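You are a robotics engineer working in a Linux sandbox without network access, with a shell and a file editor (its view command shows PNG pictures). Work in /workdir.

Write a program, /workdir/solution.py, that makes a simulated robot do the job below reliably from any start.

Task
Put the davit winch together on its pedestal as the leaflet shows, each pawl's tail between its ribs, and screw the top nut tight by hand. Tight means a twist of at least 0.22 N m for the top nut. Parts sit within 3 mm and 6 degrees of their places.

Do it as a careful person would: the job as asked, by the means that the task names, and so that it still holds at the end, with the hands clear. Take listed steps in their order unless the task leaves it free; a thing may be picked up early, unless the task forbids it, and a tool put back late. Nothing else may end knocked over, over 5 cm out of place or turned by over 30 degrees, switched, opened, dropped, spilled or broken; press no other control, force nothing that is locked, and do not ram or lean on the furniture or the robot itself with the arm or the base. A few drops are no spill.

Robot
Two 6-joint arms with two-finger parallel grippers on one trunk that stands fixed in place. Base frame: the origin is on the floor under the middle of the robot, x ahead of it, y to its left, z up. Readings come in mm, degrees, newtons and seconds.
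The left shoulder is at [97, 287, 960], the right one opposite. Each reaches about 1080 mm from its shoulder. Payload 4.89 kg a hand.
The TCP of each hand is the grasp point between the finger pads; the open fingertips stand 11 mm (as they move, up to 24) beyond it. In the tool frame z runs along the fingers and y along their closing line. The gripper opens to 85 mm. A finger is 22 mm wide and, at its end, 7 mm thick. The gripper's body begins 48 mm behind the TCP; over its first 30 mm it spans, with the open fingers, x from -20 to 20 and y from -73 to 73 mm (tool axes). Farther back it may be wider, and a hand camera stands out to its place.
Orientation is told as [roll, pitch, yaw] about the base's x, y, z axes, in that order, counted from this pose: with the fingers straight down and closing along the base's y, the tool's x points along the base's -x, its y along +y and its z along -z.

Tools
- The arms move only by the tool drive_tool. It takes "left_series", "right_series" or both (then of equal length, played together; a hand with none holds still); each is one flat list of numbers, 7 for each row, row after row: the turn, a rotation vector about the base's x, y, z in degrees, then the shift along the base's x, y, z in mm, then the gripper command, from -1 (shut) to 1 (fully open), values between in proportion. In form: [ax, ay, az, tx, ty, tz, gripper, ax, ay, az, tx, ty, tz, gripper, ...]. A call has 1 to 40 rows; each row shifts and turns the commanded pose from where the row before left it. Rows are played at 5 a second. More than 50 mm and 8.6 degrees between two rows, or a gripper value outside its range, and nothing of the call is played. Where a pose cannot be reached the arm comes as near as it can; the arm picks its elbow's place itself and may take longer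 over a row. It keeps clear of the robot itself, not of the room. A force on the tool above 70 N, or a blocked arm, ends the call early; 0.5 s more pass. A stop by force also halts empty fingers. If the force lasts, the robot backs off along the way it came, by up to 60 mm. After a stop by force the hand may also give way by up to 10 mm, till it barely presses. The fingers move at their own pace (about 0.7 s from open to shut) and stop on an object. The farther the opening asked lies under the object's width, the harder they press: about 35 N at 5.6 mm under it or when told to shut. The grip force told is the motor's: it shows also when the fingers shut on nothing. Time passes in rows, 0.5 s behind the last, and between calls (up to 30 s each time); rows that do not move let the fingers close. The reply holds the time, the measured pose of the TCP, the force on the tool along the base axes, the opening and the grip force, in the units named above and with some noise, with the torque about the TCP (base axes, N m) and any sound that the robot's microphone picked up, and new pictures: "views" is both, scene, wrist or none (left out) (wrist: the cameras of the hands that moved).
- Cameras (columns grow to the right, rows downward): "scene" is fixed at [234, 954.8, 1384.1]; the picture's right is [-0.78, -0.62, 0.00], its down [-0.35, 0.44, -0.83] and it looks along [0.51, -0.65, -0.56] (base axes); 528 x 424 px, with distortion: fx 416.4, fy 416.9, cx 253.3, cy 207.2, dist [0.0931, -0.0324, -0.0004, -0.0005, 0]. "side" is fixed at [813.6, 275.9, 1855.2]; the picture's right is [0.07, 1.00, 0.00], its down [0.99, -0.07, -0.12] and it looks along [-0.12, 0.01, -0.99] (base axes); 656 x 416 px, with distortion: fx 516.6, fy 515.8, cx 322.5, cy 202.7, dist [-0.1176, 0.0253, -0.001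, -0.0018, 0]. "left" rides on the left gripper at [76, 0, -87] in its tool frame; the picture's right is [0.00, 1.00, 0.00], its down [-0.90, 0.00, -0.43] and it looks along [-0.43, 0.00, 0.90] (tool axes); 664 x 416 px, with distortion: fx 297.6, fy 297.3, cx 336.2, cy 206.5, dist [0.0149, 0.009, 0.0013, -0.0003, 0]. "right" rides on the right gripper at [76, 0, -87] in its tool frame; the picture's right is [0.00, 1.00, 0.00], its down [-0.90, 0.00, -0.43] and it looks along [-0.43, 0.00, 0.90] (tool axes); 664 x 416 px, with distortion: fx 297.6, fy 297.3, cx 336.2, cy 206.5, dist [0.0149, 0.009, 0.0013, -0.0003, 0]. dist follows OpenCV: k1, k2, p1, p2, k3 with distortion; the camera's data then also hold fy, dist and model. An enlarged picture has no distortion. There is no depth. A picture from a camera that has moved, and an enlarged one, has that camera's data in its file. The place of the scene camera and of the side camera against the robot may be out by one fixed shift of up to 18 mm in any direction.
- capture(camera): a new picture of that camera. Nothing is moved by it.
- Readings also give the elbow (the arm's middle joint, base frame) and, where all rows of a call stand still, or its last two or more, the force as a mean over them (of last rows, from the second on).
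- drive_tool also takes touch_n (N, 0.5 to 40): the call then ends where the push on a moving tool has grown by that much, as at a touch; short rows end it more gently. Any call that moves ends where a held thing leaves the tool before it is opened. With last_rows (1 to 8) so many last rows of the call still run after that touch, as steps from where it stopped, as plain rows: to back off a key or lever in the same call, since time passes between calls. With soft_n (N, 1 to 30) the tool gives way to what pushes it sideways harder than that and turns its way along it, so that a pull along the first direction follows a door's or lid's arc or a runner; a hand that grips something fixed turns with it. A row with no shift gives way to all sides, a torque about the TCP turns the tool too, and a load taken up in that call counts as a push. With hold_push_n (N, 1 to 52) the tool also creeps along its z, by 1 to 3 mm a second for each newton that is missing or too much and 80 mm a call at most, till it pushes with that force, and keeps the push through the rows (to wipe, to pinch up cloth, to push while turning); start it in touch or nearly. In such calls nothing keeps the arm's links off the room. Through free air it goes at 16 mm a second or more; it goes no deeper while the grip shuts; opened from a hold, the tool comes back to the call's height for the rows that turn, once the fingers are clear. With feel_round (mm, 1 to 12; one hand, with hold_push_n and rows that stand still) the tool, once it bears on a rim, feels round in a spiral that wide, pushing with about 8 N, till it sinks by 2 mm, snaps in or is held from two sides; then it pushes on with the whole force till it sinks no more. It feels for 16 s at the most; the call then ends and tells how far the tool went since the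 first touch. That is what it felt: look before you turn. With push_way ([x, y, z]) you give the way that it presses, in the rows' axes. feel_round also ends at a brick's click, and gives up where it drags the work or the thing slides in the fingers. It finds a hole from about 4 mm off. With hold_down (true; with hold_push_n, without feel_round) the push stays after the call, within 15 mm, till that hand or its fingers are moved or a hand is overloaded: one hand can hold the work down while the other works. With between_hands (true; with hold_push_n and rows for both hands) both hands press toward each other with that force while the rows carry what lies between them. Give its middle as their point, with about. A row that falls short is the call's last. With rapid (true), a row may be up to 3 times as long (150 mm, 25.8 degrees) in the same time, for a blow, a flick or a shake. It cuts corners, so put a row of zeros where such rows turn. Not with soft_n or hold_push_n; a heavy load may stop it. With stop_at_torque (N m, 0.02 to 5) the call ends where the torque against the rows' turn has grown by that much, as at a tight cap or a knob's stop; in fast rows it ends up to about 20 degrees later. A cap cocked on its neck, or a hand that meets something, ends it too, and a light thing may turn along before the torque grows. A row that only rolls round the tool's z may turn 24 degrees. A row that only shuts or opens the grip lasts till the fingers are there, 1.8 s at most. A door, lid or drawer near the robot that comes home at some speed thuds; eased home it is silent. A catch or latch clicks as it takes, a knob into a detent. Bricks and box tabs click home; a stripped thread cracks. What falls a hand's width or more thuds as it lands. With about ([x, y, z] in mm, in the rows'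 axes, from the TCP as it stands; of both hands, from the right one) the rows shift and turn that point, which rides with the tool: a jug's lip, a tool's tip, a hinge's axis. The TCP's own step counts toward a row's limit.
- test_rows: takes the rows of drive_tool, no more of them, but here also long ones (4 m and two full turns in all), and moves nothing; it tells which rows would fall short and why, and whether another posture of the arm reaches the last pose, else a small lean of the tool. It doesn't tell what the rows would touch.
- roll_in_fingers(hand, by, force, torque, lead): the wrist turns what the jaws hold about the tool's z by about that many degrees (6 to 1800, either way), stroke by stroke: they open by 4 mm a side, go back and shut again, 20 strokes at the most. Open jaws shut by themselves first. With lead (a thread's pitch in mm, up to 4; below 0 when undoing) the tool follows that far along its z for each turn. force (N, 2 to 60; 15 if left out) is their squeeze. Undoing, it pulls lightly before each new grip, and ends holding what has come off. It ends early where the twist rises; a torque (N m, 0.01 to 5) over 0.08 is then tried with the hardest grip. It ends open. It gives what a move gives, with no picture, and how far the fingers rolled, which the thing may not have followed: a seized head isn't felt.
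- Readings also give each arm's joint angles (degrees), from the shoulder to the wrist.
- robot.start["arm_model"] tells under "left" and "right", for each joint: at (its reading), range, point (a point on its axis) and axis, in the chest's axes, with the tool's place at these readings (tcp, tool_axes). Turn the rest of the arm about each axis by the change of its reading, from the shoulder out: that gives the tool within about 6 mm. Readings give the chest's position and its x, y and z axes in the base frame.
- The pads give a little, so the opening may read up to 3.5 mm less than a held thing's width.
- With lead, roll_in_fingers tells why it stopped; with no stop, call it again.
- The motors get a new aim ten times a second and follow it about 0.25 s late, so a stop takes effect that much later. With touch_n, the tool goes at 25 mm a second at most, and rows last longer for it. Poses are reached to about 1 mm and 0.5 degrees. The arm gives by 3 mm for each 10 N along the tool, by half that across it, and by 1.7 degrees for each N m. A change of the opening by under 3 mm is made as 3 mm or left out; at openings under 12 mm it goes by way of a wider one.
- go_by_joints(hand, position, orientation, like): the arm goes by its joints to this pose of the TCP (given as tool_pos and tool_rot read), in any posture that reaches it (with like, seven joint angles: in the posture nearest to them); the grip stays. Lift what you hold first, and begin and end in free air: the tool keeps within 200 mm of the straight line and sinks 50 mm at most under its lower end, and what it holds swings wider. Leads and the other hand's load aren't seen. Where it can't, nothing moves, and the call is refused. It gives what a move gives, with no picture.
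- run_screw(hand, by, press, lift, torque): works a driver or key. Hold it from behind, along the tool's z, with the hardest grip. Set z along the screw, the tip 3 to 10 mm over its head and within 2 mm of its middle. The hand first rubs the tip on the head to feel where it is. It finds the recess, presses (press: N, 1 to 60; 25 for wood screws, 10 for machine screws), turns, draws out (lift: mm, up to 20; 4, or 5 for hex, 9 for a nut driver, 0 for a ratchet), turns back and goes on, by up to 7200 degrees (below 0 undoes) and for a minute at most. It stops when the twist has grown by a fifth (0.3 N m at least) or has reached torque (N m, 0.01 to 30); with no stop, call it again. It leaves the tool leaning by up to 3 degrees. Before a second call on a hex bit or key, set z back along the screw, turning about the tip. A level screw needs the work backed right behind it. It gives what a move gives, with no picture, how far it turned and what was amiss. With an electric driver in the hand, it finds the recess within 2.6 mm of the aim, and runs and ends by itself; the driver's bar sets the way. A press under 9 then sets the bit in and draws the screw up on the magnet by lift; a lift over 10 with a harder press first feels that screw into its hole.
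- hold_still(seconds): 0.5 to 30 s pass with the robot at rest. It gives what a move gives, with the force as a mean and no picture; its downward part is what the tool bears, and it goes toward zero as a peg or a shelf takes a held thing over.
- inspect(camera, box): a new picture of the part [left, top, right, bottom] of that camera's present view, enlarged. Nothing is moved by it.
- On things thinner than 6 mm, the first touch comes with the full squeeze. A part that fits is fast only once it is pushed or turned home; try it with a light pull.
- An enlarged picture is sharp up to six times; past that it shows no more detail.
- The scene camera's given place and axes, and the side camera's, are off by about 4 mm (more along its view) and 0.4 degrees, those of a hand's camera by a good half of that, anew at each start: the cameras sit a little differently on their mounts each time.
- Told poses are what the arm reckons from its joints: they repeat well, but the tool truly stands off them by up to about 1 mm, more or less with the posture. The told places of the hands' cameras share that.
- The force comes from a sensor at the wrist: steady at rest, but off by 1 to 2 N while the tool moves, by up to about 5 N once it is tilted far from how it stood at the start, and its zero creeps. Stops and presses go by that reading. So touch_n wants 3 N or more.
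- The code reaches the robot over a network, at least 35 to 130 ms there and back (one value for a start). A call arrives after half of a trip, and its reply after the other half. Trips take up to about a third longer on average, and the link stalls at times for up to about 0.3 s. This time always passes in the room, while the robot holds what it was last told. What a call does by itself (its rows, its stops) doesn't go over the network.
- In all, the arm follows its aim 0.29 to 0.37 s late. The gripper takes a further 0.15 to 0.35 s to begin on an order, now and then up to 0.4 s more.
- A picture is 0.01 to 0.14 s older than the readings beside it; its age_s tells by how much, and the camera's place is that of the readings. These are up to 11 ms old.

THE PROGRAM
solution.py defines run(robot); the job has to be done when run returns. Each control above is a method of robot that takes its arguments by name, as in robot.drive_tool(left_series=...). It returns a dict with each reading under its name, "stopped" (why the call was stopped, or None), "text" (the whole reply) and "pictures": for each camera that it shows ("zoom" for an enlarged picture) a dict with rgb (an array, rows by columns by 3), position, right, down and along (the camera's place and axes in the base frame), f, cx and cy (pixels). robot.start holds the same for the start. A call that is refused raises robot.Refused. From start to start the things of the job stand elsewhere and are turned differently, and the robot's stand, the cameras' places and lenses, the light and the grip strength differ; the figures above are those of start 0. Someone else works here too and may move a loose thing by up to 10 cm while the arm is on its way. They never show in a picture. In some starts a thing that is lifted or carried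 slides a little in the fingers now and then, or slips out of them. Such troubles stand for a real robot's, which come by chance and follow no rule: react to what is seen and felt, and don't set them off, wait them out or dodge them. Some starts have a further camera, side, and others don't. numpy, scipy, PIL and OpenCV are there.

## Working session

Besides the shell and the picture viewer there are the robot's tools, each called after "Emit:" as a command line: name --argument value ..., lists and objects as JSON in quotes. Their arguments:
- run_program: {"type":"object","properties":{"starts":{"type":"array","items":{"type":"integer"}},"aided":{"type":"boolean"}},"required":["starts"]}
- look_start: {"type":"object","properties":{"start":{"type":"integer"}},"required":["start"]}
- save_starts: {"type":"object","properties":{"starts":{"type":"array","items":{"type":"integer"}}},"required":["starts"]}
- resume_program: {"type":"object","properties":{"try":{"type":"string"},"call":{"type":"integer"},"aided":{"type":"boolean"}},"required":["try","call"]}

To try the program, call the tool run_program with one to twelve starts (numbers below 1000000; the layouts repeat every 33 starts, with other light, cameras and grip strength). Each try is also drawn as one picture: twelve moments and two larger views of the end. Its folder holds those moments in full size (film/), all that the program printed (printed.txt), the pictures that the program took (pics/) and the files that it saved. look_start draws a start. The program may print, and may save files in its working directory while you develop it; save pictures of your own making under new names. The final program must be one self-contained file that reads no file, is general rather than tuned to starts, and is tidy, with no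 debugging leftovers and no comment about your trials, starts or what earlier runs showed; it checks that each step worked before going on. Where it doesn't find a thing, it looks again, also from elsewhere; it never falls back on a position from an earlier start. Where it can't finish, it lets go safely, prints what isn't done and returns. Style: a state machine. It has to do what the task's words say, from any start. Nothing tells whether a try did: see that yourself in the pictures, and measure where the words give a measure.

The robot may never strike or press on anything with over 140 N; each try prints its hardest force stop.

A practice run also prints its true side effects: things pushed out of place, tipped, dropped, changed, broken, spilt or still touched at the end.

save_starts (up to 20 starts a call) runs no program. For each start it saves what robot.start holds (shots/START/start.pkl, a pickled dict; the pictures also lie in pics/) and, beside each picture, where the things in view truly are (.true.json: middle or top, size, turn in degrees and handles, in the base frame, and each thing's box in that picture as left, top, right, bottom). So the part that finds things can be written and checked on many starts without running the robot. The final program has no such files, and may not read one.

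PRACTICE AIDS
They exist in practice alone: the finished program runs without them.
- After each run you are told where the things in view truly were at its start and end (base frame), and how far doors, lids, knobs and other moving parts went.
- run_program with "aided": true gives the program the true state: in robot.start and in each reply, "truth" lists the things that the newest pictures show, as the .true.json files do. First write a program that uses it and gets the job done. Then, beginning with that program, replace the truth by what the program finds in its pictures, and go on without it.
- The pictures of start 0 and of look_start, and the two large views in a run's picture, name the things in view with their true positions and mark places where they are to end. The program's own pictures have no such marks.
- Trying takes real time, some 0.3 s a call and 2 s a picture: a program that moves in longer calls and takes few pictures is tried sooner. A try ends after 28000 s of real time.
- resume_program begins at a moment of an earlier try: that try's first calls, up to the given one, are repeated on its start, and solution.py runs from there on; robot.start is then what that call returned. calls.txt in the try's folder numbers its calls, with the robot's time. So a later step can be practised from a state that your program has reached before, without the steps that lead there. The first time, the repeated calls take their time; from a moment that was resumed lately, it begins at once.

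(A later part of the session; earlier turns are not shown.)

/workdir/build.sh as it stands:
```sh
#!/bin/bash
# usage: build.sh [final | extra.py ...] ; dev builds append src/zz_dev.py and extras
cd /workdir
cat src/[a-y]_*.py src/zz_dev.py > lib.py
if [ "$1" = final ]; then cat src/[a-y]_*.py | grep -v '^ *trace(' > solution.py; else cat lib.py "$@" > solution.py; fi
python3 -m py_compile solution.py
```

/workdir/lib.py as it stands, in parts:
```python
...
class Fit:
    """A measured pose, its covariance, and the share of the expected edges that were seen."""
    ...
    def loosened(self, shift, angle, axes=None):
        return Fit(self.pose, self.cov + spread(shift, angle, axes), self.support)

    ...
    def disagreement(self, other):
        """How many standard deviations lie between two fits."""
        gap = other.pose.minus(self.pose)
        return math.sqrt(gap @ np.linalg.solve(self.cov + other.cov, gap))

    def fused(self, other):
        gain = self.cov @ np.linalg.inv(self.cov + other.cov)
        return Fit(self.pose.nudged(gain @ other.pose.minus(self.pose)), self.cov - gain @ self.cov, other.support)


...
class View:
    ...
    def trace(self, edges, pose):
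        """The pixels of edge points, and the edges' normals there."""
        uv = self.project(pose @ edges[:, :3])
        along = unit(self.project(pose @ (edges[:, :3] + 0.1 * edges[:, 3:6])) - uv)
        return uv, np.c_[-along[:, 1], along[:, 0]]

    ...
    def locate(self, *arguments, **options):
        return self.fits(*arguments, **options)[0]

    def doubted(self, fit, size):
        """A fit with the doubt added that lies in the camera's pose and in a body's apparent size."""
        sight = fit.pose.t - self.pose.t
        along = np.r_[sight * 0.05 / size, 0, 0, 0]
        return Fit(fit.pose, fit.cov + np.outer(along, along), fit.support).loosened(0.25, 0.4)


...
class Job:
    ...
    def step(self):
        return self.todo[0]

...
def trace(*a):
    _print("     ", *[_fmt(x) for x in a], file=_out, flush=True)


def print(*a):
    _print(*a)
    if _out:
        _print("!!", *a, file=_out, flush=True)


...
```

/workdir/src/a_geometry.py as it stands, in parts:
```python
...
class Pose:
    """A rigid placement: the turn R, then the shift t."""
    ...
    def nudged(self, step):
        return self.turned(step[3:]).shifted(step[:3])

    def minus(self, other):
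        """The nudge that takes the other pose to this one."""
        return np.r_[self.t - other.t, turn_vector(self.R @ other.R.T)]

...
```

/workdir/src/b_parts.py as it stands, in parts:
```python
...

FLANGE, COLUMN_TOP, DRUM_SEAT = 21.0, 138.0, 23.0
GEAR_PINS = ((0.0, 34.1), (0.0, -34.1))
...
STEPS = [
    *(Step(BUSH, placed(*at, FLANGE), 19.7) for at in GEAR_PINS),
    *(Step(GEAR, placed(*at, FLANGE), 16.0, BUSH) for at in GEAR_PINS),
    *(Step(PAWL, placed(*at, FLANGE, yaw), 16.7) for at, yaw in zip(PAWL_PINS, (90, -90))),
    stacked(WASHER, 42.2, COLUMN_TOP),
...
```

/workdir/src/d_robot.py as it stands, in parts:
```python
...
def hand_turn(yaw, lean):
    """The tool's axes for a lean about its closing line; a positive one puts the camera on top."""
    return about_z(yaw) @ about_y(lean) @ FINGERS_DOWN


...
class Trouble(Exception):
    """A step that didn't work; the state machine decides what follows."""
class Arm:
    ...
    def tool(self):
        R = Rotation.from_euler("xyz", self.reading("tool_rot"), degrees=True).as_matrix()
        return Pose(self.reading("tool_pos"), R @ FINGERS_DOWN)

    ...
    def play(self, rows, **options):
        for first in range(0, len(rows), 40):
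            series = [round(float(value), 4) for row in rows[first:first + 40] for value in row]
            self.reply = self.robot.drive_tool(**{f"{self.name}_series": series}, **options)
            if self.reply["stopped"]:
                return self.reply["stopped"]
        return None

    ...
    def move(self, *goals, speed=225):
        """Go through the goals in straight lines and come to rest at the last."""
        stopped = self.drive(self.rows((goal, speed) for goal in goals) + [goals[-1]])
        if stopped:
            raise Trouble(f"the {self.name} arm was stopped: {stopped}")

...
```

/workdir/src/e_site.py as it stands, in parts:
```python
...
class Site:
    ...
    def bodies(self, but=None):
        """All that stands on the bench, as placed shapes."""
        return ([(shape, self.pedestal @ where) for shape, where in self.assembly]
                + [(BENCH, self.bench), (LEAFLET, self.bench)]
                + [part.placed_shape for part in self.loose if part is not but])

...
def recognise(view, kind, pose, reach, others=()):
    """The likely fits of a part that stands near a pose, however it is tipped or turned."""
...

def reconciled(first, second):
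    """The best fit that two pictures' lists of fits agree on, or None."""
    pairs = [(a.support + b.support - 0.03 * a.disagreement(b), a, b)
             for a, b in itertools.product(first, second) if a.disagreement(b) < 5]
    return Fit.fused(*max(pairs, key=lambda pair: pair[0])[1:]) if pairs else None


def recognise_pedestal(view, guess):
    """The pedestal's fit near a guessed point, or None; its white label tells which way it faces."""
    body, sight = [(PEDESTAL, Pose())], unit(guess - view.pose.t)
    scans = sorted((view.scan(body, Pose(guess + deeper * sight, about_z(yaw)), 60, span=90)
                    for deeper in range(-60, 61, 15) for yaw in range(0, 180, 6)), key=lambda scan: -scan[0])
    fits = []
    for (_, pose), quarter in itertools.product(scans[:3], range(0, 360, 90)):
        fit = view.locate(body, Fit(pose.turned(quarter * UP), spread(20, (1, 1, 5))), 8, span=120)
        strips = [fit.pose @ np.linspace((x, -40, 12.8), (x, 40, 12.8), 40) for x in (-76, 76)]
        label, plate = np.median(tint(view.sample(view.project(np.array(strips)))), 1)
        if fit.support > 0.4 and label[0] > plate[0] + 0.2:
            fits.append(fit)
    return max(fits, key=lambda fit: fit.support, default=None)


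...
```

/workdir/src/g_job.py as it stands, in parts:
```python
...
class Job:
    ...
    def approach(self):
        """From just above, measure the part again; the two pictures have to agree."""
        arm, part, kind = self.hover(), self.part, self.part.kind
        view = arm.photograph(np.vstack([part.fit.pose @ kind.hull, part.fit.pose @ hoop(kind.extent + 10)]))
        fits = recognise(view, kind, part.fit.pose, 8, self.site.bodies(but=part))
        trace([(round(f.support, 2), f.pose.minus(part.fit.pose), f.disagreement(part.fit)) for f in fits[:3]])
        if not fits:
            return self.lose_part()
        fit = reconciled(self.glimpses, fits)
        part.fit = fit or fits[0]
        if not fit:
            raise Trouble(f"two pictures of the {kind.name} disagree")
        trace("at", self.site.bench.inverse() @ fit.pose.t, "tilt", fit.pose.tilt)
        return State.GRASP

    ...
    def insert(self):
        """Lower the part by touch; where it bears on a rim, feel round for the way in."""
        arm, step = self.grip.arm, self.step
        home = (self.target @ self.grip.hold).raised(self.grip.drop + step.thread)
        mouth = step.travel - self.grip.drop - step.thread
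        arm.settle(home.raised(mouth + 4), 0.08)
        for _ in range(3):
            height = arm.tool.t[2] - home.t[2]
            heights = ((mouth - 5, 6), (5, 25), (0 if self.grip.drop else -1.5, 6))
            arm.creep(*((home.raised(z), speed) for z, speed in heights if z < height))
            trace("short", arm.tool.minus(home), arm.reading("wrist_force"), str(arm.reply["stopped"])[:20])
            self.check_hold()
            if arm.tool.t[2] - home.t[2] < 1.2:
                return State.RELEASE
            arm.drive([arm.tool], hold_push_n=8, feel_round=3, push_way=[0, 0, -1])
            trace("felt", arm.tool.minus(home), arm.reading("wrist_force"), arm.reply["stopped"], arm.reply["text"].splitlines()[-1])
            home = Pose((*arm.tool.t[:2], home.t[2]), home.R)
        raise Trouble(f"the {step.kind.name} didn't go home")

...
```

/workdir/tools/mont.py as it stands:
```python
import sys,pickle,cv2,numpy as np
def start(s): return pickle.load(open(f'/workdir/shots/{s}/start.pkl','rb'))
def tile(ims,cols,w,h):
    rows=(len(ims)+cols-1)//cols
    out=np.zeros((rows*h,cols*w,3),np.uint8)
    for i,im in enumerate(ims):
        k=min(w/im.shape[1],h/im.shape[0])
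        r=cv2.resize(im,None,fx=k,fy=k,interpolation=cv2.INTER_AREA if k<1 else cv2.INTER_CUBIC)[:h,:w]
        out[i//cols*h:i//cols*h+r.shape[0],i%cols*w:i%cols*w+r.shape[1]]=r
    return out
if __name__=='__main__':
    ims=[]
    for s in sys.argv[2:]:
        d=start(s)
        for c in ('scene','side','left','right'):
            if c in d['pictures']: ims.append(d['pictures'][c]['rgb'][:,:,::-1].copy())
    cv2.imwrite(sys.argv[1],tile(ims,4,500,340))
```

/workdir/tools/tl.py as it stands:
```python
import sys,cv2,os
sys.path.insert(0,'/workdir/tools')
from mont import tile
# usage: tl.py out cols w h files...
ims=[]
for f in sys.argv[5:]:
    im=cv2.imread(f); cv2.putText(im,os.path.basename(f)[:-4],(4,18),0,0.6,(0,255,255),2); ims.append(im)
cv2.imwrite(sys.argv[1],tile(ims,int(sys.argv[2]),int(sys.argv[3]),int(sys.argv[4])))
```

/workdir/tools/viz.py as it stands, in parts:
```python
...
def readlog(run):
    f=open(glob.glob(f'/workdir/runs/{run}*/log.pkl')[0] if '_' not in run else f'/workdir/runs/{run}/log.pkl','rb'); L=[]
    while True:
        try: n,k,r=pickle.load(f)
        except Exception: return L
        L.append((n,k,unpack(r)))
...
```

View /workdir/v/a.png

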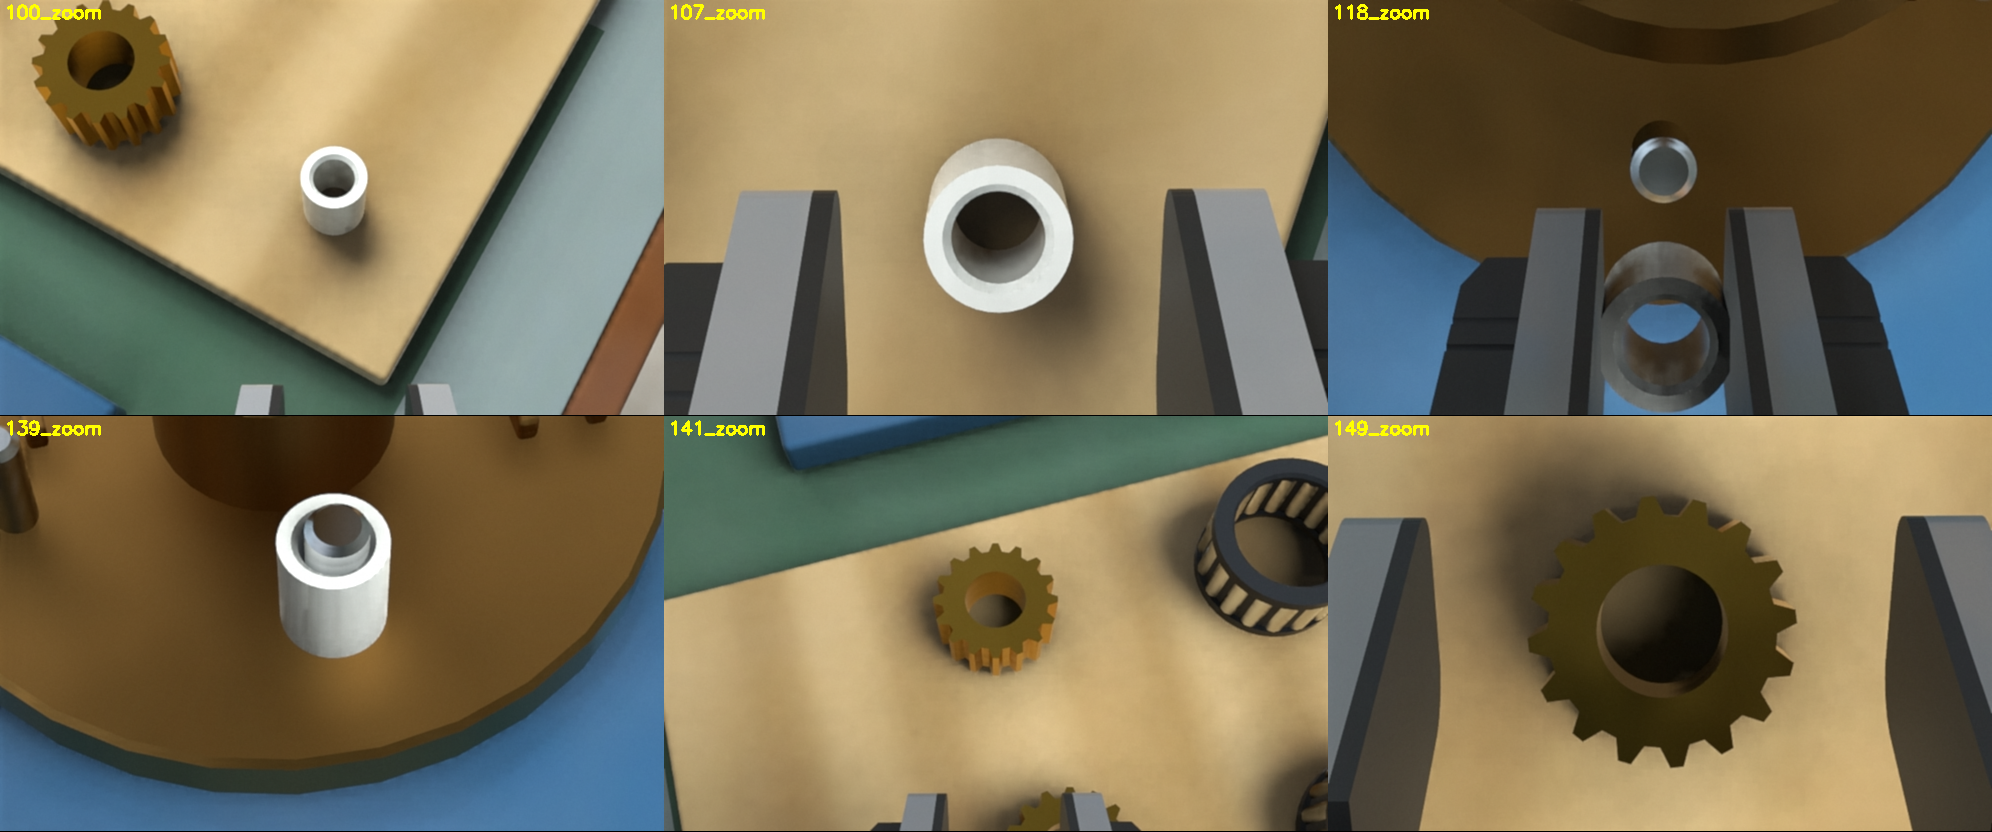

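```bash
cd /workdir && python3 - <<'EOF'
p='src/e_site.py'; s=open(p).read()
a=s.index('def reconciled('); b=s.index('def recognise_pedestal(')
s=s[:a]+'''def confirmed(view, kind, glimpses, others):
    """Of the fits from another picture, the one that this picture bears out best, or None."""
    pairs = [(first, view.doubted(view.locate(kind.body, first.loosened(2, 1), 4, others=others), kind.radius))
             for first in glimpses]
    trace([(a.support, b.support, a.disagreement(b)) for a, b in pairs])
    pairs = [(a, b) for a, b in pairs if b.support > 0.45 and a.disagreement(b) < 5]
    return Fit.fused(*max(pairs, key=lambda pair: pair[0].support + pair[1].support)) if pairs else None


'''+s[b:]
open(p,'w').write(s)
p='src/g_job.py'; s=open(p).read()
a=s.index('        fits = recognise(view, kind, part.fit.pose, 8, self.site.bodies(but=part))'); b=s.index('        trace("at"')
s=s[:a]+'''        fit = confirmed(view, kind, self.glimpses, self.site.bodies(but=part))
        if not fit:
            raise Trouble(f"two pictures of the {kind.name} disagree")
        part.fit = fit
'''+s[b:]
s=s.replace("if arm.tool.t[2] - home.t[2] < 1.2:","if arm.tool.t[2] - home.t[2] < 2:")
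open(p,'w').write(s)
p='src/b_parts.py'; s=open(p).read()
s=s.replace("FLANGE, COLUMN_TOP, DRUM_SEAT = 21.0,","FLANGE, COLUMN_TOP, DRUM_SEAT = 22.0,").replace("FLANGE), 19.7)","FLANGE), 18.7)").replace("yaw), 16.7)","yaw), 15.7)")
open(p,'w').write(s)
EOF
./build.sh; cd tools; python3 - <<'EOF'
from viz import *
L=readlog('011_start2')
for n,k,r in L[-4:]:
    print(n,{a:(len(b)//7 if isinstance(b,list) else b) for a,b in k.items()}, r['t'] if 't' in r else '', r.get('left_tool_pos'), r.get('left_tool_rot'), r.get('left_gripper_width'))
print(L[-1][2]['text'])
print(np.array(L[-1][1]['left_series']).reshape(-1,7))
EOF
```

```text
drive_tool {'left_series': 14, 'touch_n': 5.0} 134.5 [713.2, 81.3, 762.2] [-0.1, 20.1, -136.7] 23.8
drive_tool {'left_series': 3} 136.9 [713.2, 81.4, 762.2] [-0.1, 20.1, -136.7] 13.7
drive_tool {'left_series': 5} 138.8 [713.1, 81.4, 797.7] [-0.1, 20.1, -136.6] 13.7
drive_tool {'left_series': 40} 142.9 [747.1, 157.2, 899.0] [4.8, -8.3, -34.9] 5.9
t: 142.9
left_tool_pos: [747.1, 157.2, 899.0]
left_tool_rot: [4.8, -8.3, -34.9]
left_wrist_force: [1.2, -0.2, -1.2]
left_moment: [0.02, 0.12, 0.0]
left_gripper_width: 5.9
left_finger_force: 0.1
left_joint angles: [10.8, 34.7, 0.0, 84.1, 128.2, 91.1, -23.8]
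left_elbow: [295.9, 367.7, 1310.0]
right_tool_pos: [419.6, -499.8, 1100.4]
right_tool_rot: [-0.3, 0.2, 0.0]
right_wrist_force: [0.0, -0.4, 0.2]
right_moment: [0.06, 0.0, 0.0]
right_gripper_width: 85.0
right_finger_force: 0.1
right_joint angles: [-33.6, -20.4, 0.0, 112.7, 92.3, 90.3, -33.6]
right_elbow: [-59.1, -332.0, 1357.8]
left joints allow a turn about the tool's z of: [150.0, -200.0]
chest position: [-0.2, 0.1, 960.1]
chest axes: [[1.0, 0.0, 0.0], [0.0, 1.0, 0.0], [0.0, 0.0, 1.0]]
heard: thud
stopped in row 17 (left hand): the held thing left the tool; the commanded pose is now the measured one
[[ -0.     0.     0.     0.     0.    31.07  -0.86]
 [ -0.     0.    -0.     0.     0.    31.07  -0.86]
 [ -2.68  -1.24   6.42   2.25   5.14   2.75  -0.86]
 [ -2.65  -1.12   6.46   2.25   5.14   2.75  -0.86]
 [ -2.61  -1.01   6.49   2.25   5.14   2.75  -0.86]
 [ -2.57  -0.89   6.53   2.25   5.14   2.75  -0.86]
 [ -2.53  -0.78   6.56   2.25   5.14   2.75  -0.86]
 [ -2.5   -0.66   6.58   2.25   5.14   2.75  -0.86]
 [ -2.46  -0.54   6.61   2.25   5.14   2.75  -0.86]
 [ -2.42  -0.43   6.63   2.25   5.14   2.75  -0.86]
 [ -2.38  -0.31   6.65   2.25   5.14   2.75  -0.86]
 [ -2.34  -0.19   6.67   2.25   5.14   2.75  -0.86]
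 [ -2.3   -0.07   6.69   2.25   5.14   2.75  -0.86]
 [ -2.26   0.05   6.7    2.25   5.14   2.75  -0.86]
 [ -2.22   0.16   6.71   2.25   5.14   2.75  -0.86]
 [ -2.18   0.28   6.72   2.25   5.14   2.75  -0.86]
 [ -2.14   0.4    6.73   2.25   5.14   2.75  -0.86]
 [ -2.1    0.52   6.73   2.25   5.14   2.75  -0.86]
 [ -2.06   0.64   6.74   2.25   5.14   2.75  -0.86]
 [ -2.02   0.76   6.74   2.25   5.14   2.47  -0.86]
 [ -1.98   0.88   6.73   2.25   5.14   2.47  -0.86]
 [ -1.94   0.99   6.73   2.25   5.14   1.9   -0.86]
 [ -1.9    1.11   6.72   2.25   5.14   1.14  -0.86]
 [ -1.85   1.23   6.71   2.25   5.14   0.16  -0.86]
 [ -1.81   1.35   6.7    2.25   5.14   0.01  -0.86]
 [ -1.77   1.47   6.69   2.25   5.14  -0.01  -0.86]
 [ -1.73   1.58   6.67   2.25   5.14  -0.01  -0.86]
 [ -1.69   1.7    6.65   2.25   5.14  -0.05  -0.86]
 [ -1.65   1.82   6.63   2.25   5.14  -0.07  -0.86]
 [ -1.61   1.93   6.61   2.25   5.14  -0.1   -0.86]
 [ -1.57   2.05   6.58   2.25   5.14  -0.14  -0.86]
 [ -1.53   2.17   6.56   2.25   5.14  -0.18  -0.86]
 [ -1.48   2.28   6.53   2.25   5.14  -0.27  -0.86]
 [ -1.44   2.4    6.49   2.25   5.14  -0.41  -0.86]
 [ -1.4    2.51   6.46   2.25   5.14  -4.44  -0.86]
 [ -1.36   2.62   6.42   2.25   5.14  -4.44  -0.86]
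 [ -0.    -0.    -0.     0.     0.   -33.    -0.86]
 [ -0.    -0.    -0.     0.     0.   -33.    -0.86]
 [ -0.    -0.    -0.     0.     0.   -33.    -0.86]
 [  0.     0.    -0.     0.     0.     0.    -0.86]]
```

Emit:
run_program --starts '[0,1,3,4]'

```text
start 0: the program ran to its end; ended at 137 s after 56 calls; force stops 0; side effects: none; picture: runs/012_start0/film.png
truly, at the start (base frame, mm): winch pedestal middle [761.0, 248.0, 794.0], turned -90.0 degrees; gear bush middle [660.0, 105.0, 742.0], turned -90.0 degrees; winch gear middle [720.0, 105.0, 740.0], turned -90.0 degrees; winch pawl middle [660.0, -7.0, 740.0], turned -90.0 degrees; roller bearing middle [795.0, 100.0, 744.0], turned -90.0 degrees; thrust washer middle [873.0, 100.0, 743.0], turned -90.0 degrees; gear bush middle [660.0, 55.0, 742.0], turned -90.0 degrees; winch gear middle [720.0, 40.0, 740.0], turned -90.0 degrees; winch pawl middle [660.0, -77.0, 740.0], turned -90.0 degrees; roller bearing middle [795.0, 25.0, 744.0], turned -90.0 degrees; thrust washer middle [873.0, 20.0, 743.0], turned -90.0 degrees; bearing spacer middle [725.0, -27.0, 742.0], turned -90.0 degrees; winch drum middle [926.0, 610.0, 777.0], turned 120.0 degrees; lower jaw middle [855.0, 430.0, 745.0], turned -90.0 degrees; stripper ring middle [662.0, 450.0, 740.0], turned -163.0 degrees; upper jaw middle [735.0, 578.0, 744.0], turned -118.0 degrees
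truly, at the end (base frame, mm): winch pedestal middle [761.0, 248.0, 794.0], turned -90.0 degrees; gear bush middle [660.0, 105.0, 742.0], turned -90.0 degrees; winch gear middle [720.0, 105.0, 740.0], turned -90.0 degrees; winch pawl middle [660.0, -7.0, 740.0], turned -90.0 degrees; roller bearing middle [795.0, 100.0, 744.0], turned -90.0 degrees; thrust washer middle [873.0, 100.0, 743.0], turned -90.0 degrees; gear bush middle [696.0, 12.0, 742.0], turned -91.0 degrees; winch gear middle [720.0, 40.0, 740.0], turned -90.0 degrees; winch pawl middle [660.0, -77.0, 740.0], turned -90.0 degrees; roller bearing middle [795.0, 25.0, 744.0], turned -90.0 degrees; thrust washer middle [873.0, 20.0, 743.0], turned -90.0 degrees; bearing spacer middle [725.0, -27.0, 742.0], turned -90.0 degrees; winch drum middle [926.0, 610.0, 777.0], turned 120.0 degrees; lower jaw middle [855.0, 430.0, 745.0], turned -90.0 degrees; stripper ring middle [662.0, 450.0, 740.0], turned -163.0 degrees; upper jaw middle [735.0, 578.0, 744.0], turned -118.0 degrees
GRASP: the bush isn't in the fingers
real time 115 cpu 15

start 1: the program ran to its end; ended at 292 s after 139 calls; force stops 0; side effects: winch gear0 is still touched; picture: runs/012_start1/film.png
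truly, at the start (base frame, mm): winch pedestal middle [748.0, 137.0, 794.0], turned -92.0 degrees; gear bush middle [660.0, 5.0, 742.0], turned -90.0 degrees; winch gear middle [720.0, 5.0, 740.0], turned -90.0 degrees; winch pawl middle [660.0, -107.0, 740.0], turned -90.0 degrees; roller bearing middle [795.0, 0.0, 744.0], turned -90.0 degrees; thrust washer middle [873.0, 0.0, 743.0], turned -90.0 degrees; gear bush middle [660.0, -45.0, 742.0], turned -90.0 degrees; winch gear middle [720.0, -60.0, 740.0], turned -90.0 degrees; winch pawl middle [660.0, -177.0, 740.0], turned -90.0 degrees; roller bearing middle [795.0, -75.0, 744.0], turned -90.0 degrees; thrust washer middle [873.0, -80.0, 743.0], turned -90.0 degrees; bearing spacer middle [725.0, -127.0, 742.0], turned -90.0 degrees; winch drum middle [910.0, 489.0, 779.0], turned -14.0 degrees; lower jaw middle [855.0, 330.0, 745.0], turned -90.0 degrees; stripper ring middle [639.0, 352.0, 739.0], turned -66.0 degrees; upper jaw middle [674.0, 473.0, 743.0], turned -121.0 degrees
truly, at the end (base frame, mm): winch pedestal middle [748.0, 137.0, 794.0], turned -92.0 degrees; gear bush middle [749.0, 171.0, 755.0], turned 60.0 degrees; winch gear middle [748.0, 171.0, 763.0], turned 74.0 degrees; winch pawl middle [660.0, -107.0, 740.0], turned -90.0 degrees; roller bearing middle [795.0, 0.0, 744.0], turned -90.0 degrees; thrust washer middle [873.0, 0.0, 743.0], turned -90.0 degrees; gear bush middle [747.0, 103.0, 755.0], turned -104.0 degrees; winch gear middle [720.0, -60.0, 740.0], turned -90.0 degrees; winch pawl middle [660.0, -177.0, 740.0], turned -90.0 degrees; roller bearing middle [795.0, -75.0, 744.0], turned -90.0 degrees; thrust washer middle [873.0, -80.0, 743.0], turned -90.0 degrees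; bearing spacer middle [725.0, -127.0, 742.0], turned -90.0 degrees; winch drum middle [910.0, 489.0, 779.0], turned -14.0 degrees; lower jaw middle [855.0, 330.0, 745.0], turned -90.0 degrees; stripper ring middle [639.0, 352.0, 739.0], turned -66.0 degrees; upper jaw middle [674.0, 473.0, 743.0], turned -121.0 degrees
INSERT: the gear didn't go home
real time 346 cpu 20

start 3: the program ran to its end; ended at 198 s after 91 calls; force stops 0; side effects: none; picture: runs/012_start3/film.png
truly, at the start (base frame, mm): winch pedestal middle [800.0, 51.0, 794.0], turned -95.0 degrees; gear bush middle [660.0, -95.0, 742.0], turned -90.0 degrees; winch gear middle [720.0, -95.0, 740.0], turned -90.0 degrees; winch pawl middle [644.0, -190.0, 740.0], turned 82.0 degrees; roller bearing middle [795.0, -100.0, 744.0], turned -90.0 degrees; thrust washer middle [873.0, -100.0, 743.0], turned -90.0 degrees; gear bush middle [644.0, -125.0, 742.0], turned -35.0 degrees; winch gear middle [720.0, -160.0, 740.0], turned -90.0 degrees; winch pawl middle [660.0, -277.0, 740.0], turned -90.0 degrees; roller bearing middle [678.0, -376.0, 735.0], turned 24.0 degrees; thrust washer middle [873.0, -180.0, 743.0], turned -90.0 degrees; bearing spacer middle [725.0, -227.0, 742.0], turned -90.0 degrees; winch drum middle [842.0, 367.0, 780.0], turned -90.0 degrees; lower jaw middle [855.0, 230.0, 745.0], turned -90.0 degrees; stripper ring middle [670.0, 248.0, 740.0], turned 1.0 degrees; upper jaw middle [695.0, 383.0, 744.0], turned -90.0 degrees
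truly, at the end (base frame, mm): winch pedestal middle [800.0, 51.0, 794.0], turned -95.0 degrees; gear bush middle [803.0, 85.0, 755.0], turned 108.0 degrees; winch gear middle [720.0, -95.0, 740.0], turned -90.0 degrees; winch pawl middle [644.0, -190.0, 740.0], turned 82.0 degrees; roller bearing middle [795.0, -100.0, 744.0], turned -90.0 degrees; thrust washer middle [873.0, -100.0, 743.0], turned -90.0 degrees; gear bush middle [668.0, -112.0, 742.0], turned -61.0 degrees; winch gear middle [720.0, -160.0, 740.0], turned -90.0 degrees; winch pawl middle [660.0, -277.0, 740.0], turned -90.0 degrees; roller bearing middle [678.0, -376.0, 735.0], turned 24.0 degrees; thrust washer middle [873.0, -180.0, 743.0], turned -90.0 degrees; bearing spacer middle [725.0, -227.0, 742.0], turned -90.0 degrees; winch drum middle [842.0, 367.0, 780.0], turned -90.0 degrees; lower jaw middle [855.0, 230.0, 745.0], turned -90.0 degrees; stripper ring middle [670.0, 248.0, 740.0], turned 1.0 degrees; upper jaw middle [695.0, 383.0, 744.0], turned -90.0 degrees
ALIGN: the right arm was stopped: stopped in row 9 (right hand): the held thing left the tool; the commanded pose is now the measured one
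real time 184 cpu 17

start 4: the program ran to its end; ended at 172 s after 75 calls; force stops 0; side effects: none; picture: runs/012_start4/film.png
truly, at the start (base frame, mm): winch pedestal middle [809.0, -7.0, 794.0], turned -92.0 degrees; gear bush middle [708.0, -150.0, 742.0], turned -88.0 degrees; winch gear middle [768.0, -148.0, 740.0], turned -88.0 degrees; winch pawl middle [711.0, -262.0, 740.0], turned -88.0 degrees; roller bearing middle [843.0, -151.0, 744.0], turned -88.0 degrees; thrust washer middle [921.0, -149.0, 743.0], turned -88.0 degrees; gear bush middle [709.0, -200.0, 742.0], turned -88.0 degrees; winch gear middle [770.0, -213.0, 740.0], turned -88.0 degrees; winch pawl middle [713.0, -332.0, 740.0], turned -88.0 degrees; roller bearing middle [767.0, -427.0, 735.0], turned 75.0 degrees; thrust washer middle [923.0, -229.0, 743.0], turned -88.0 degrees; bearing spacer middle [776.0, -280.0, 742.0], turned -88.0 degrees; winch drum middle [945.0, 350.0, 779.0], turned 131.0 degrees; lower jaw middle [905.0, 180.0, 745.0], turned -90.0 degrees; stripper ring middle [684.0, 192.0, 738.0], turned -71.0 degrees; upper jaw middle [745.0, 333.0, 744.0], turned -90.0 degrees
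truly, at the end (base frame, mm): winch pedestal middle [809.0, -7.0, 794.0], turned -92.0 degrees; gear bush middle [810.0, 27.0, 755.0], turned 144.0 degrees; winch gear middle [768.0, -148.0, 740.0], turned -88.0 degrees; winch pawl middle [711.0, -262.0, 740.0], turned -88.0 degrees; roller bearing middle [843.0, -151.0, 744.0], turned -88.0 degrees; thrust washer middle [921.0, -149.0, 743.0], turned -88.0 degrees; gear bush middle [709.0, -200.0, 742.0], turned -88.0 degrees; winch gear middle [770.0, -213.0, 740.0], turned -88.0 degrees; winch pawl middle [713.0, -332.0, 740.0], turned -88.0 degrees; roller bearing middle [767.0, -427.0, 735.0], turned 75.0 degrees; thrust washer middle [923.0, -229.0, 743.0], turned -88.0 degrees; bearing spacer middle [776.0, -280.0, 742.0], turned -88.0 degrees; winch drum middle [945.0, 350.0, 779.0], turned 131.0 degrees; lower jaw middle [905.0, 180.0, 745.0], turned -90.0 degrees; stripper ring middle [684.0, 192.0, 738.0], turned -71.0 degrees; upper jaw middle [745.0, 333.0, 744.0], turned -90.0 degrees
VERIFY: the bush doesn't sit in its place
real time 155 cpu 15
```

```bash
cd /workdir && tail -n 14 runs/012_start0/trace.txt | cut -c1-260; tail -n 36 runs/012_start1/trace.txt | cut -c1-260; tail -n 14 runs/012_start3/trace.txt | cut -c1-260; tail -n 18 runs/012_start4/trace.txt | cut -c1-260
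```

```text
[41] t102 INSPECT bush
      ((0.82 [-0.17  2.63  0.89 11.6   0.28  0.29]) (0.81 [-0.19  2.6   0.97 11.59  0.38  1.28]) (0.81 [-0.2   2.58  1.02 11.57 -0.08 -3.13]))
[43] t116 APPROACH bush
      left lean 20.00 cost 0.72 drop 0.00
      ((0.82 0.88 1.21) (0.81 0.89 1.28) (0.81 0.89 1.26) (0.81 0.89 1.26) (0.71 0.26 6.66) (0.64 0.89 5.57))
      at [-110.04 -199.87    9.27] tilt 0.03
[50] t126 GRASP bush
      left lean 20.00 cost 0.86 drop 0.00
      miss [ 0.28  0.1  -0.03 -0.16  0.43  0.1 ] (-0.50 -1.40 0.10) None
      width 4.80 0.10 (-0.50 -1.20 0.50)
!! GRASP: the bush isn't in the fingers
[56] t137 RECOVER bush
[56] t137 FINISH bush
!! real time 115 cpu 15
      pedestal 0.92 [-0.13  0.02  0.52  0.05 -0.05 -0.04]
      seat [-0.19 -0.01  0.49 -0.   -0.   -0.04]
[97] t207 INSERT bush
      short [-0.18  0.42  0.49 -0.24 -0.06 -0.  ] (0.20 0.10 1.50) stopped in row 17 (l
[102] t215 RELEASE bush
[105] t220 VERIFY bush
      pedestal 0.86 [ 0.23  0.05  0.21  0.01 -0.09  0.01]
      sits 0.93 [-0.16 -0.05  0.05 -0.12  0.01 -0.69]
[107] t223 CHOOSE gear
[107] t223 INSPECT gear
      ((1.09 [ 0.61 -0.22  1.19  0.32 -0.19  0.48]) (1.07 [ 0.61 -0.21  1.17  0.32 -0.2   0.03]) (1.06 [ 0.61 -0.2   1.15  0.33 -0.17 -0.36]))
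[109] t225 APPROACH gear
      left lean 20.00 cost 1.22 drop 0.00
      ((1.09 0.75 1.86) (1.07 0.61 1.31) (1.06 0.57 1.78) (1.05 0.49 1.40) (1.04 0.69 1.44) (0.53 0.31 3.47))
      at [ -49.56 -150.4     9.76] tilt 0.35
[116] t235 GRASP gear
      left lean 20.00 cost 1.18 drop 0.00
      miss [ 0.1  -0.53  0.69 -0.14 -0.16  0.15] (0.30 -0.30 0.50) None
      width 30.80 39.10 (0.10 -0.40 0.60)
      width 30.80 (0.20 0.20 -0.70)
[123] t247 ALIGN gear
      held 0.82 [ 0.99 -0.06 -0.69  0.27 -0.09  0.1 ] [0.04 0.07 0.18 0.18 0.2  3.  ]
      pedestal 0.70 [ 0.02 -0.43  0.72 -0.31 -0.12  0.02]
      guide 0.98 [-0.02  0.02  0.08  0.15  0.05 -0.  ]
      seat [-0.39 -0.13  0.53 -0.   -0.    0.02]
[129] t259 INSERT gear
      short [ 0.2   0.16 15.4  -0.25  0.24  0.13] (0.20 0.20 0.20) stopped in row 8 (le
      felt [-1.1  -2.04 11.4  -0.18 -0.6  -0.26] (1.10 0.10 0.80) stopped in row 1 (left hand): it sank and bears again, or is held from two sides; the commanded pose is now the measured one stopped in row 1 (left hand): it sank and bears again, or is held fro
      short [ 0.5   0.3  11.4   0.24 -0.25 -0.3 ] (1.30 0.30 0.90) stopped in row 4 (le
      felt [ 2.8   0.2  10.5   0.28  0.79 -0.48] (0.70 0.60 1.30) stopped in row 1 (left hand): it sank and bears again, or is held from two sides; the commanded pose is now the measured one stopped in row 1 (left hand): it sank and bears again, or is held fro
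      short [-0.1   0.   10.5   0.17  0.6  -0.41] (1.00 0.30 0.60) stopped in row 2 (le
      felt [-3.3   0.4  10.1   0.01 -0.89 -0.36] (2.90 -0.30 0.40) stopped in row 1 (left hand): it sank and bears again, or is held from two sides; the commanded pose is now the measured one stopped in row 1 (left hand): it sank and bears again, or is held fr
!! INSERT: the gear didn't go home
[139] t292 RECOVER gear
[139] t292 FINISH gear
!! real time 346 cpu 20
      right lean 20.00 cost 0.73 drop 0.00
      ((0.83 0.93 1.12) (0.83 0.92 1.04) (0.82 0.92 1.07) (0.82 0.92 1.07) (0.45 0.07 7.44))
      at [-125.77 -179.29    8.61] tilt 0.07
[83] t184 GRASP bush
      right lean 20.00 cost 0.85 drop 0.00
      miss [-0.18  0.63  0.05 -0.17 -0.16 -0.11] (-0.20 1.00 -0.10) None
      width 13.90 31.90 (-0.10 1.10 -0.20)
      width 13.90 (0.20 0.80 -0.60)
[90] t196 ALIGN bush
      SOUND 91 (heard: thud)
!! ALIGN: the right arm was stopped: stopped in row 9 (right hand): the held thing left the tool; the commanded pose is now the measured one
[91] t198 RECOVER bush
[91] t198 FINISH bush
!! real time 184 cpu 17
      left lean 20.00 cost 0.77 drop 0.00
      miss [ 0.3   0.53 -0.38 -0.28  0.01  0.1 ] (-1.20 0.10 0.00) None
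      width 13.70 26.90 (-1.20 0.00 0.10)
      width 13.70 (-1.10 0.00 -0.70)
[59] t142 ALIGN bush
      held 0.80 [ 0.79  0.16 -0.75  0.03  0.04  0.01] [0.04 0.06 0.2  0.1  0.15 3.  ]
      pedestal 0.79 [ 0.63 -0.48  1.69 -0.05  0.06  0.05]
      seat [ 0.64 -0.44  1.66  0.    0.    0.05]
[65] t156 INSERT bush
      short [-0.39  0.42  0.57 -0.16  0.19  0.3 ] (0.20 0.20 3.30) None
[70] t164 RELEASE bush
[73] t168 VERIFY bush
      pedestal 0.77 [ 0.5  -0.5   0.8   0.09 -0.05  0.05]
      sits 0.39 [-0.33 -0.03 -0.93  0.28  0.14  3.99]
!! VERIFY: the bush doesn't sit in its place
[75] t172 RECOVER bush
[75] t172 FINISH bush
!! real time 155 cpu 15
```

```bash
cd /workdir/tools && cat > moves.py <<'EOF'
from viz import *
L=readlog(sys.argv[1]); a,b=int(sys.argv[2]),int(sys.argv[3])
last={}
def pose(r,h): return Pose(r[h+'_tool_pos'],Rotation.from_euler('xyz',r[h+'_tool_rot'],degrees=True).as_matrix())
for i,(n,k,r) in enumerate(L):
    if isinstance(r,str): print(i,r); continue
    if 't' not in r or 'left_tool_pos' not in r:
        if a<=i<=b: print(i,n)
        continue
    h='left' if 'left_series' in k or k.get('hand')=='left' else 'right'
    if a<=i<=b:
        o={x:y for x,y in k.items() if 'series' not in x}
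        if n=='drive_tool':
            S=np.array(k[h+'_series']).reshape(-1,7); P=pose(last,h)
            for s in S: P=P.nudged(np.r_[s[3:6],s[:3]])
            print(i,'t%.1f'%r['t'],h[0],len(S),'cmd',S[:,3:6].sum(0),'err',pose(r,h).minus(P),'F',r[h+'_wrist_force'],'M',r[h+'_moment'],'w',r[h+'_gripper_width'],r[h+'_finger_force'],o or '',(r['stopped'] or '')[:60])
        else: print(i,'t%.1f'%r['t'],n,o,r[h+'_tool_pos'],r[h+'_tool_rot'],r[h+'_wrist_force'],r[h+'_moment'],r[h+'_gripper_width'],r['text'].splitlines()[-2:])
    last=r
EOF
python3 moves.py 012_start1 109 139; python3 rp.py 012_start1 123 1 2 plain; cp ../v/rp.png ../v/a.png; python3 rp.py 012_start4 73 1 2 plain; python3 tl.py ../v/a.png 1 1328 416 ../v/a.png ../v/rp.png
```

```text
109 inspect
110 t227.9 l 3 cmd [0. 0. 0.] err [0.1 0.1 0.  0.  0.  0. ] F [-0.2, 0.8, 0.6] M [-0.13, 0.04, -0.09] w 39.6 0.2  
111 t230.2 l 8 cmd [21.66 76.14  8.64] err [ 0.24 -0.44  0.66  0.18  0.1  -0.01] F [-0.2, -0.5, 0.5] M [0.06, -0.03, -0.05] w 39.6 0.1  
112 t231.3 l 2 cmd [-0.24  0.44 -0.66] err [-0.46  0.36 -0.84 -0.21 -0.18 -0.01] F [0.3, -0.4, 0.3] M [0.05, 0.04, -0.01] w 39.6 0.0  
113 t232.4 l 2 cmd [ 0.46 -0.36  0.84] err [ 0.04 -0.54  0.36  0.18  0.1  -0.01] F [0.6, -0.4, -0.1] M [0.06, 0.08, -0.01] w 39.6 0.1  
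114 t233.5 l 2 cmd [-0.04  0.54 -0.36] err [ 0.94  0.16  0.06 -0.21 -0.18 -0.01] F [-0.3, -0.2, -0.2] M [0.05, -0.04, -0.05] w 39.6 0.1  
115 t234.6 l 2 cmd [-0.94 -0.16 -0.06] err [-0.86  0.16  0.06  0.18  0.1  -0.01] F [0.5, -0.2, -0.3] M [0.04, 0.06, -0.01] w 39.6 0.1  
116 inspect
117 t236.2 l 2 cmd [ 0.9   0.37 -0.51] err [ 0.2   0.13 -0.39 -0.07  0.23  0.09] F [-0.3, -0.5, 0.7] M [0.04, -0.04, -0.06] w 39.6 0.0  
118 t237.3 l 2 cmd [-0.2  -0.13  0.39] err [ 0.3   0.13 -0.29 -0.07  0.23  0.09] F [0.0, -0.7, 0.7] M [0.07, 0.01, -0.04] w 39.6 0.1  
119 t238.4 l 2 cmd [-0.3  -0.13  0.29] err [ 0.1   0.43  0.71 -0.08 -0.53  0.02] F [0.0, -0.3, -0.5] M [0.06, 0.02, -0.03] w 39.6 0.1  
120 t239.5 l 2 cmd [-0.1  -0.43 -0.71] err [-0.2  -1.07 -0.39  0.14  0.16 -0.15] F [0.4, 0.5, 0.6] M [-0.08, 0.07, -0.01] w 39.6 0.0  
121 t243.0 l 14 cmd [  0.2    1.07 -44.61] err [-0.1   0.53 -0.69  0.14  0.16 -0.15] F [0.3, -0.3, 0.5] M [0.02, 0.05, -0.03] w 39.6 0.1 {'touch_n': 5.0} 
122 t245.3 l 3 cmd [0. 0. 0.] err [-0.1  0.   0.1  0.   0.   0. ] F [0.1, -0.4, 0.6] M [0.02, 0.05, -0.03] w 30.8 39.1  
123 t247.1 l 5 cmd [ 0.  0. 35.] err [-0.1 -0.1  0.6  0.   0.   0. ] F [0.2, 0.2, -0.7] M [-0.01, 0.04, -0.04] w 30.8 38.8  
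124 t254.4 l 33 cmd [ 15.9  190.2    4.86] err [ 0.8  -0.9   0.04  0.16  0.04  0.07] F [0.8, -0.1, -0.4] M [0.01, 0.08, 0.0] w 30.8 38.8  
125 inspect
126 t256.0 l 3 cmd [ 12.9  -22.76  -0.5 ] err [-0.7  -0.24  0.1  -0.05  0.14  0.06] F [0.8, 0.9, -1.0] M [-0.16, 0.11, 0.0] w 30.8 39.0  
127 t257.1 l 2 cmd [ 0.7   0.24 -0.1 ] err [ 0.7  -0.44 -0.   -0.05  0.14  0.06] F [0.2, 0.6, -0.7] M [-0.1, 0.02, 0.03] w 30.8 38.3  
128 t258.2 l 2 cmd [-0.7   0.44  0.  ] err [ 0.2   0.66 -0.    0.24 -0.25 -0.  ] F [0.4, -0.1, -0.5] M [0.0, 0.05, 0.01] w 30.8 38.9  
129 t259.3 l 2 cmd [-0.2  -0.66  0.  ] err [-0.5  -0.24 -0.4  -0.05  0.14  0.06] F [0.8, 0.0, -0.9] M [-0.01, 0.11, 0.0] w 30.8 39.3  
130 t260.4 l 2 cmd [ 0.5   0.24 -7.6 ] err [ 0.4  -0.24  0.8  -0.05  0.05  0.1 ] F [1.0, 0.7, -0.6] M [-0.11, 0.13, 0.0] w 30.8 39.2  
131 t261.5 l 2 cmd [-0.4   0.24 -0.8 ] err [-0.1   0.36 -0.4  -0.05  0.14  0.06] F [0.9, 0.3, -0.9] M [-0.07, 0.1, 0.0] w 30.8 38.9  
132 t262.6 l 2 cmd [ 0.1  -0.36  0.4 ] err [-0.    0.16  0.1   0.14 -0.15 -0.33] F [1.1, 0.5, -0.8] M [-0.09, 0.13, -0.03] w 30.8 39.3  
133 t263.7 l 2 cmd [ 0.   -0.16 -0.1 ] err [-0.1  -0.94  0.1   0.14 -0.15  0.17] F [0.8, 0.5, -0.6] M [-0.05, 0.11, -0.02] w 30.8 39.0  
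134 t265.9 l 16 cmd [  0.1    0.94 -21.6 ] err [ 0.2   0.16 16.9  -0.25  0.24  0.13] F [0.2, 0.2, 0.2] M [-0.05, -0.01, 0.03] w 30.8 39.2 {'touch_n': 5.0} stopped in row 8 (left hand): the force on the tool changed 
135 t276.5 l 1 cmd [0. 0. 0.] err [-1.3  -2.2  -4.    0.07 -0.85 -0.39] F [1.1, 0.1, 0.8] M [-0.16, 0.11, -0.01] w 30.0 37.0 {'hold_push_n': 8, 'feel_round': 3, 'push_way': [0, 0, -1]} stopped in row 1 (left hand): it sank and bears again, or is
136 t277.8 l 9 cmd [  0.    0.  -12.9] err [ 0.5   0.3  12.9   0.24 -0.25 -0.3 ] F [1.3, 0.3, 0.9] M [-0.12, 0.1, -0.02] w 30.0 37.6 {'touch_n': 5.0} stopped in row 4 (left hand): the force on the tool changed 
137 t285.7 l 1 cmd [0. 0. 0.] err [ 2.3  -0.1  -0.9   0.04  1.03 -0.18] F [0.7, 0.6, 1.3] M [-0.05, 0.12, 0.0] w 30.0 36.6 {'hold_push_n': 8, 'feel_round': 3, 'push_way': [0, 0, -1]} stopped in row 1 (left hand): it sank and bears again, or is
138 t286.8 l 8 cmd [  0.   0. -12.] err [-0.1   0.   12.    0.17  0.6  -0.41] F [1.0, 0.3, 0.6] M [-0.07, 0.09, -0.01] w 30.0 36.1 {'touch_n': 5.0} stopped in row 2 (left hand): the force on the tool changed 
139 t292.3 l 1 cmd [0. 0. 0.] err [-3.2   0.4  -0.4  -0.17 -1.5   0.05] F [2.9, -0.3, 0.4] M [-0.05, 0.13, -0.05] w 30.0 36.9 {'hold_push_n': 8, 'feel_round': 3, 'push_way': [0, 0, -1]} stopped in row 1 (left hand): it sank and bears again, or is
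123 ALIGN
      held 0.82 [ 0.99 -0.06 -0.69  0.27 -0.09  0.1 ] [0.04 0.07 0.18 0.18 0.2  3.  ]
      pedestal 0.70 [ 0.02 -0.43  0.72 -0.31 -0.12  0.02]
      guide 0.98 [-0.02  0.02  0.08  0.15  0.05 -0.  ]
      seat [-0.39 -0.13  0.53 -0.   -0.    0.02]
73 VERIFY
      pedestal 0.77 [ 0.5  -0.5   0.8   0.09 -0.05  0.05]
      sits 0.39 [-0.33 -0.03 -0.93  0.28  0.14  3.99]
VERIFY: the bush doesn't sit in its place
```

View /workdir/v/a.png

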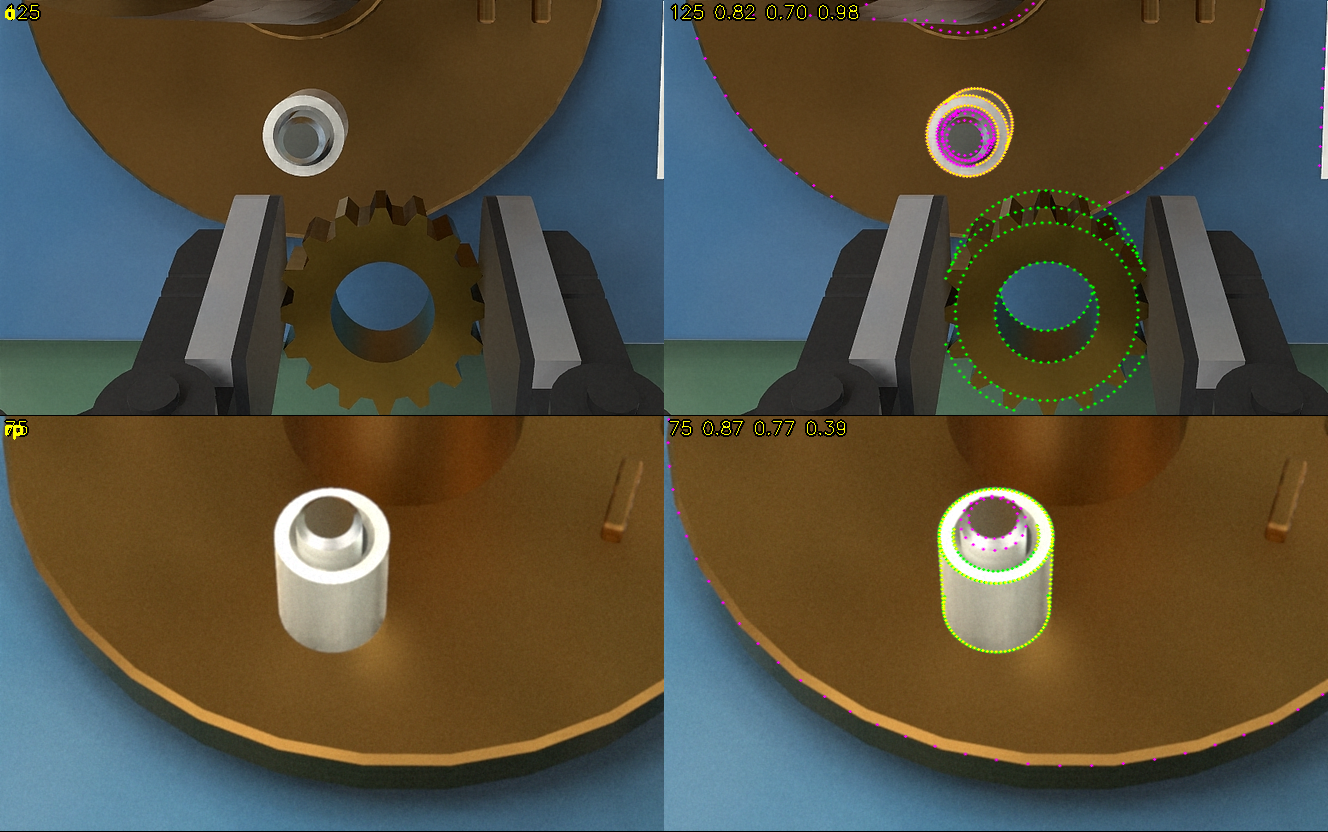

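```bash
cd /workdir && cat > /tmp/exp.py <<'EOF'

def EXPERIMENT(job, robot):
    arm = job.arms[0]
    arm.move(Pose((740, 250, 1000), hand_turn(60, 20)))
    P0 = arm.tool; C = np.zeros(6)
    def go(tag, step, n, **kw):
        nonlocal C
        for _ in range(n):
            rows = [[*step[3:], *step[:3], 1]] + [[0,0,0,0,0,0,1]]
            arm.play(rows, **kw); C = C + step
            trace(tag, C[:3], arm.tool.minus(P0) - C)
    go("zero", np.zeros(6), 3)
    go("tiny", np.array([0, 0, 0.01, 0, 0, 0]), 8)
    go("z", np.array([0, 0, -0.3, 0, 0, 0]), 8)
    go("x", np.array([0.3, 0, 0, 0, 0, 0]), 8)
    go("-x", np.array([-0.3, 0, 0, 0, 0, 0]), 6)
    go("Z", np.array([0, 0, -4.0, 0, 0, 0]), 6)
    go("Zt", np.array([0, 0, -4.0, 0, 0, 0]), 6, touch_n=5)
    go("rot", np.array([0, 0, 0, 0.1, 0, 0]), 6)
    go("zero", np.zeros(6), 3)
EOF
./build.sh /tmp/exp.py
```

```text
(no output)
```

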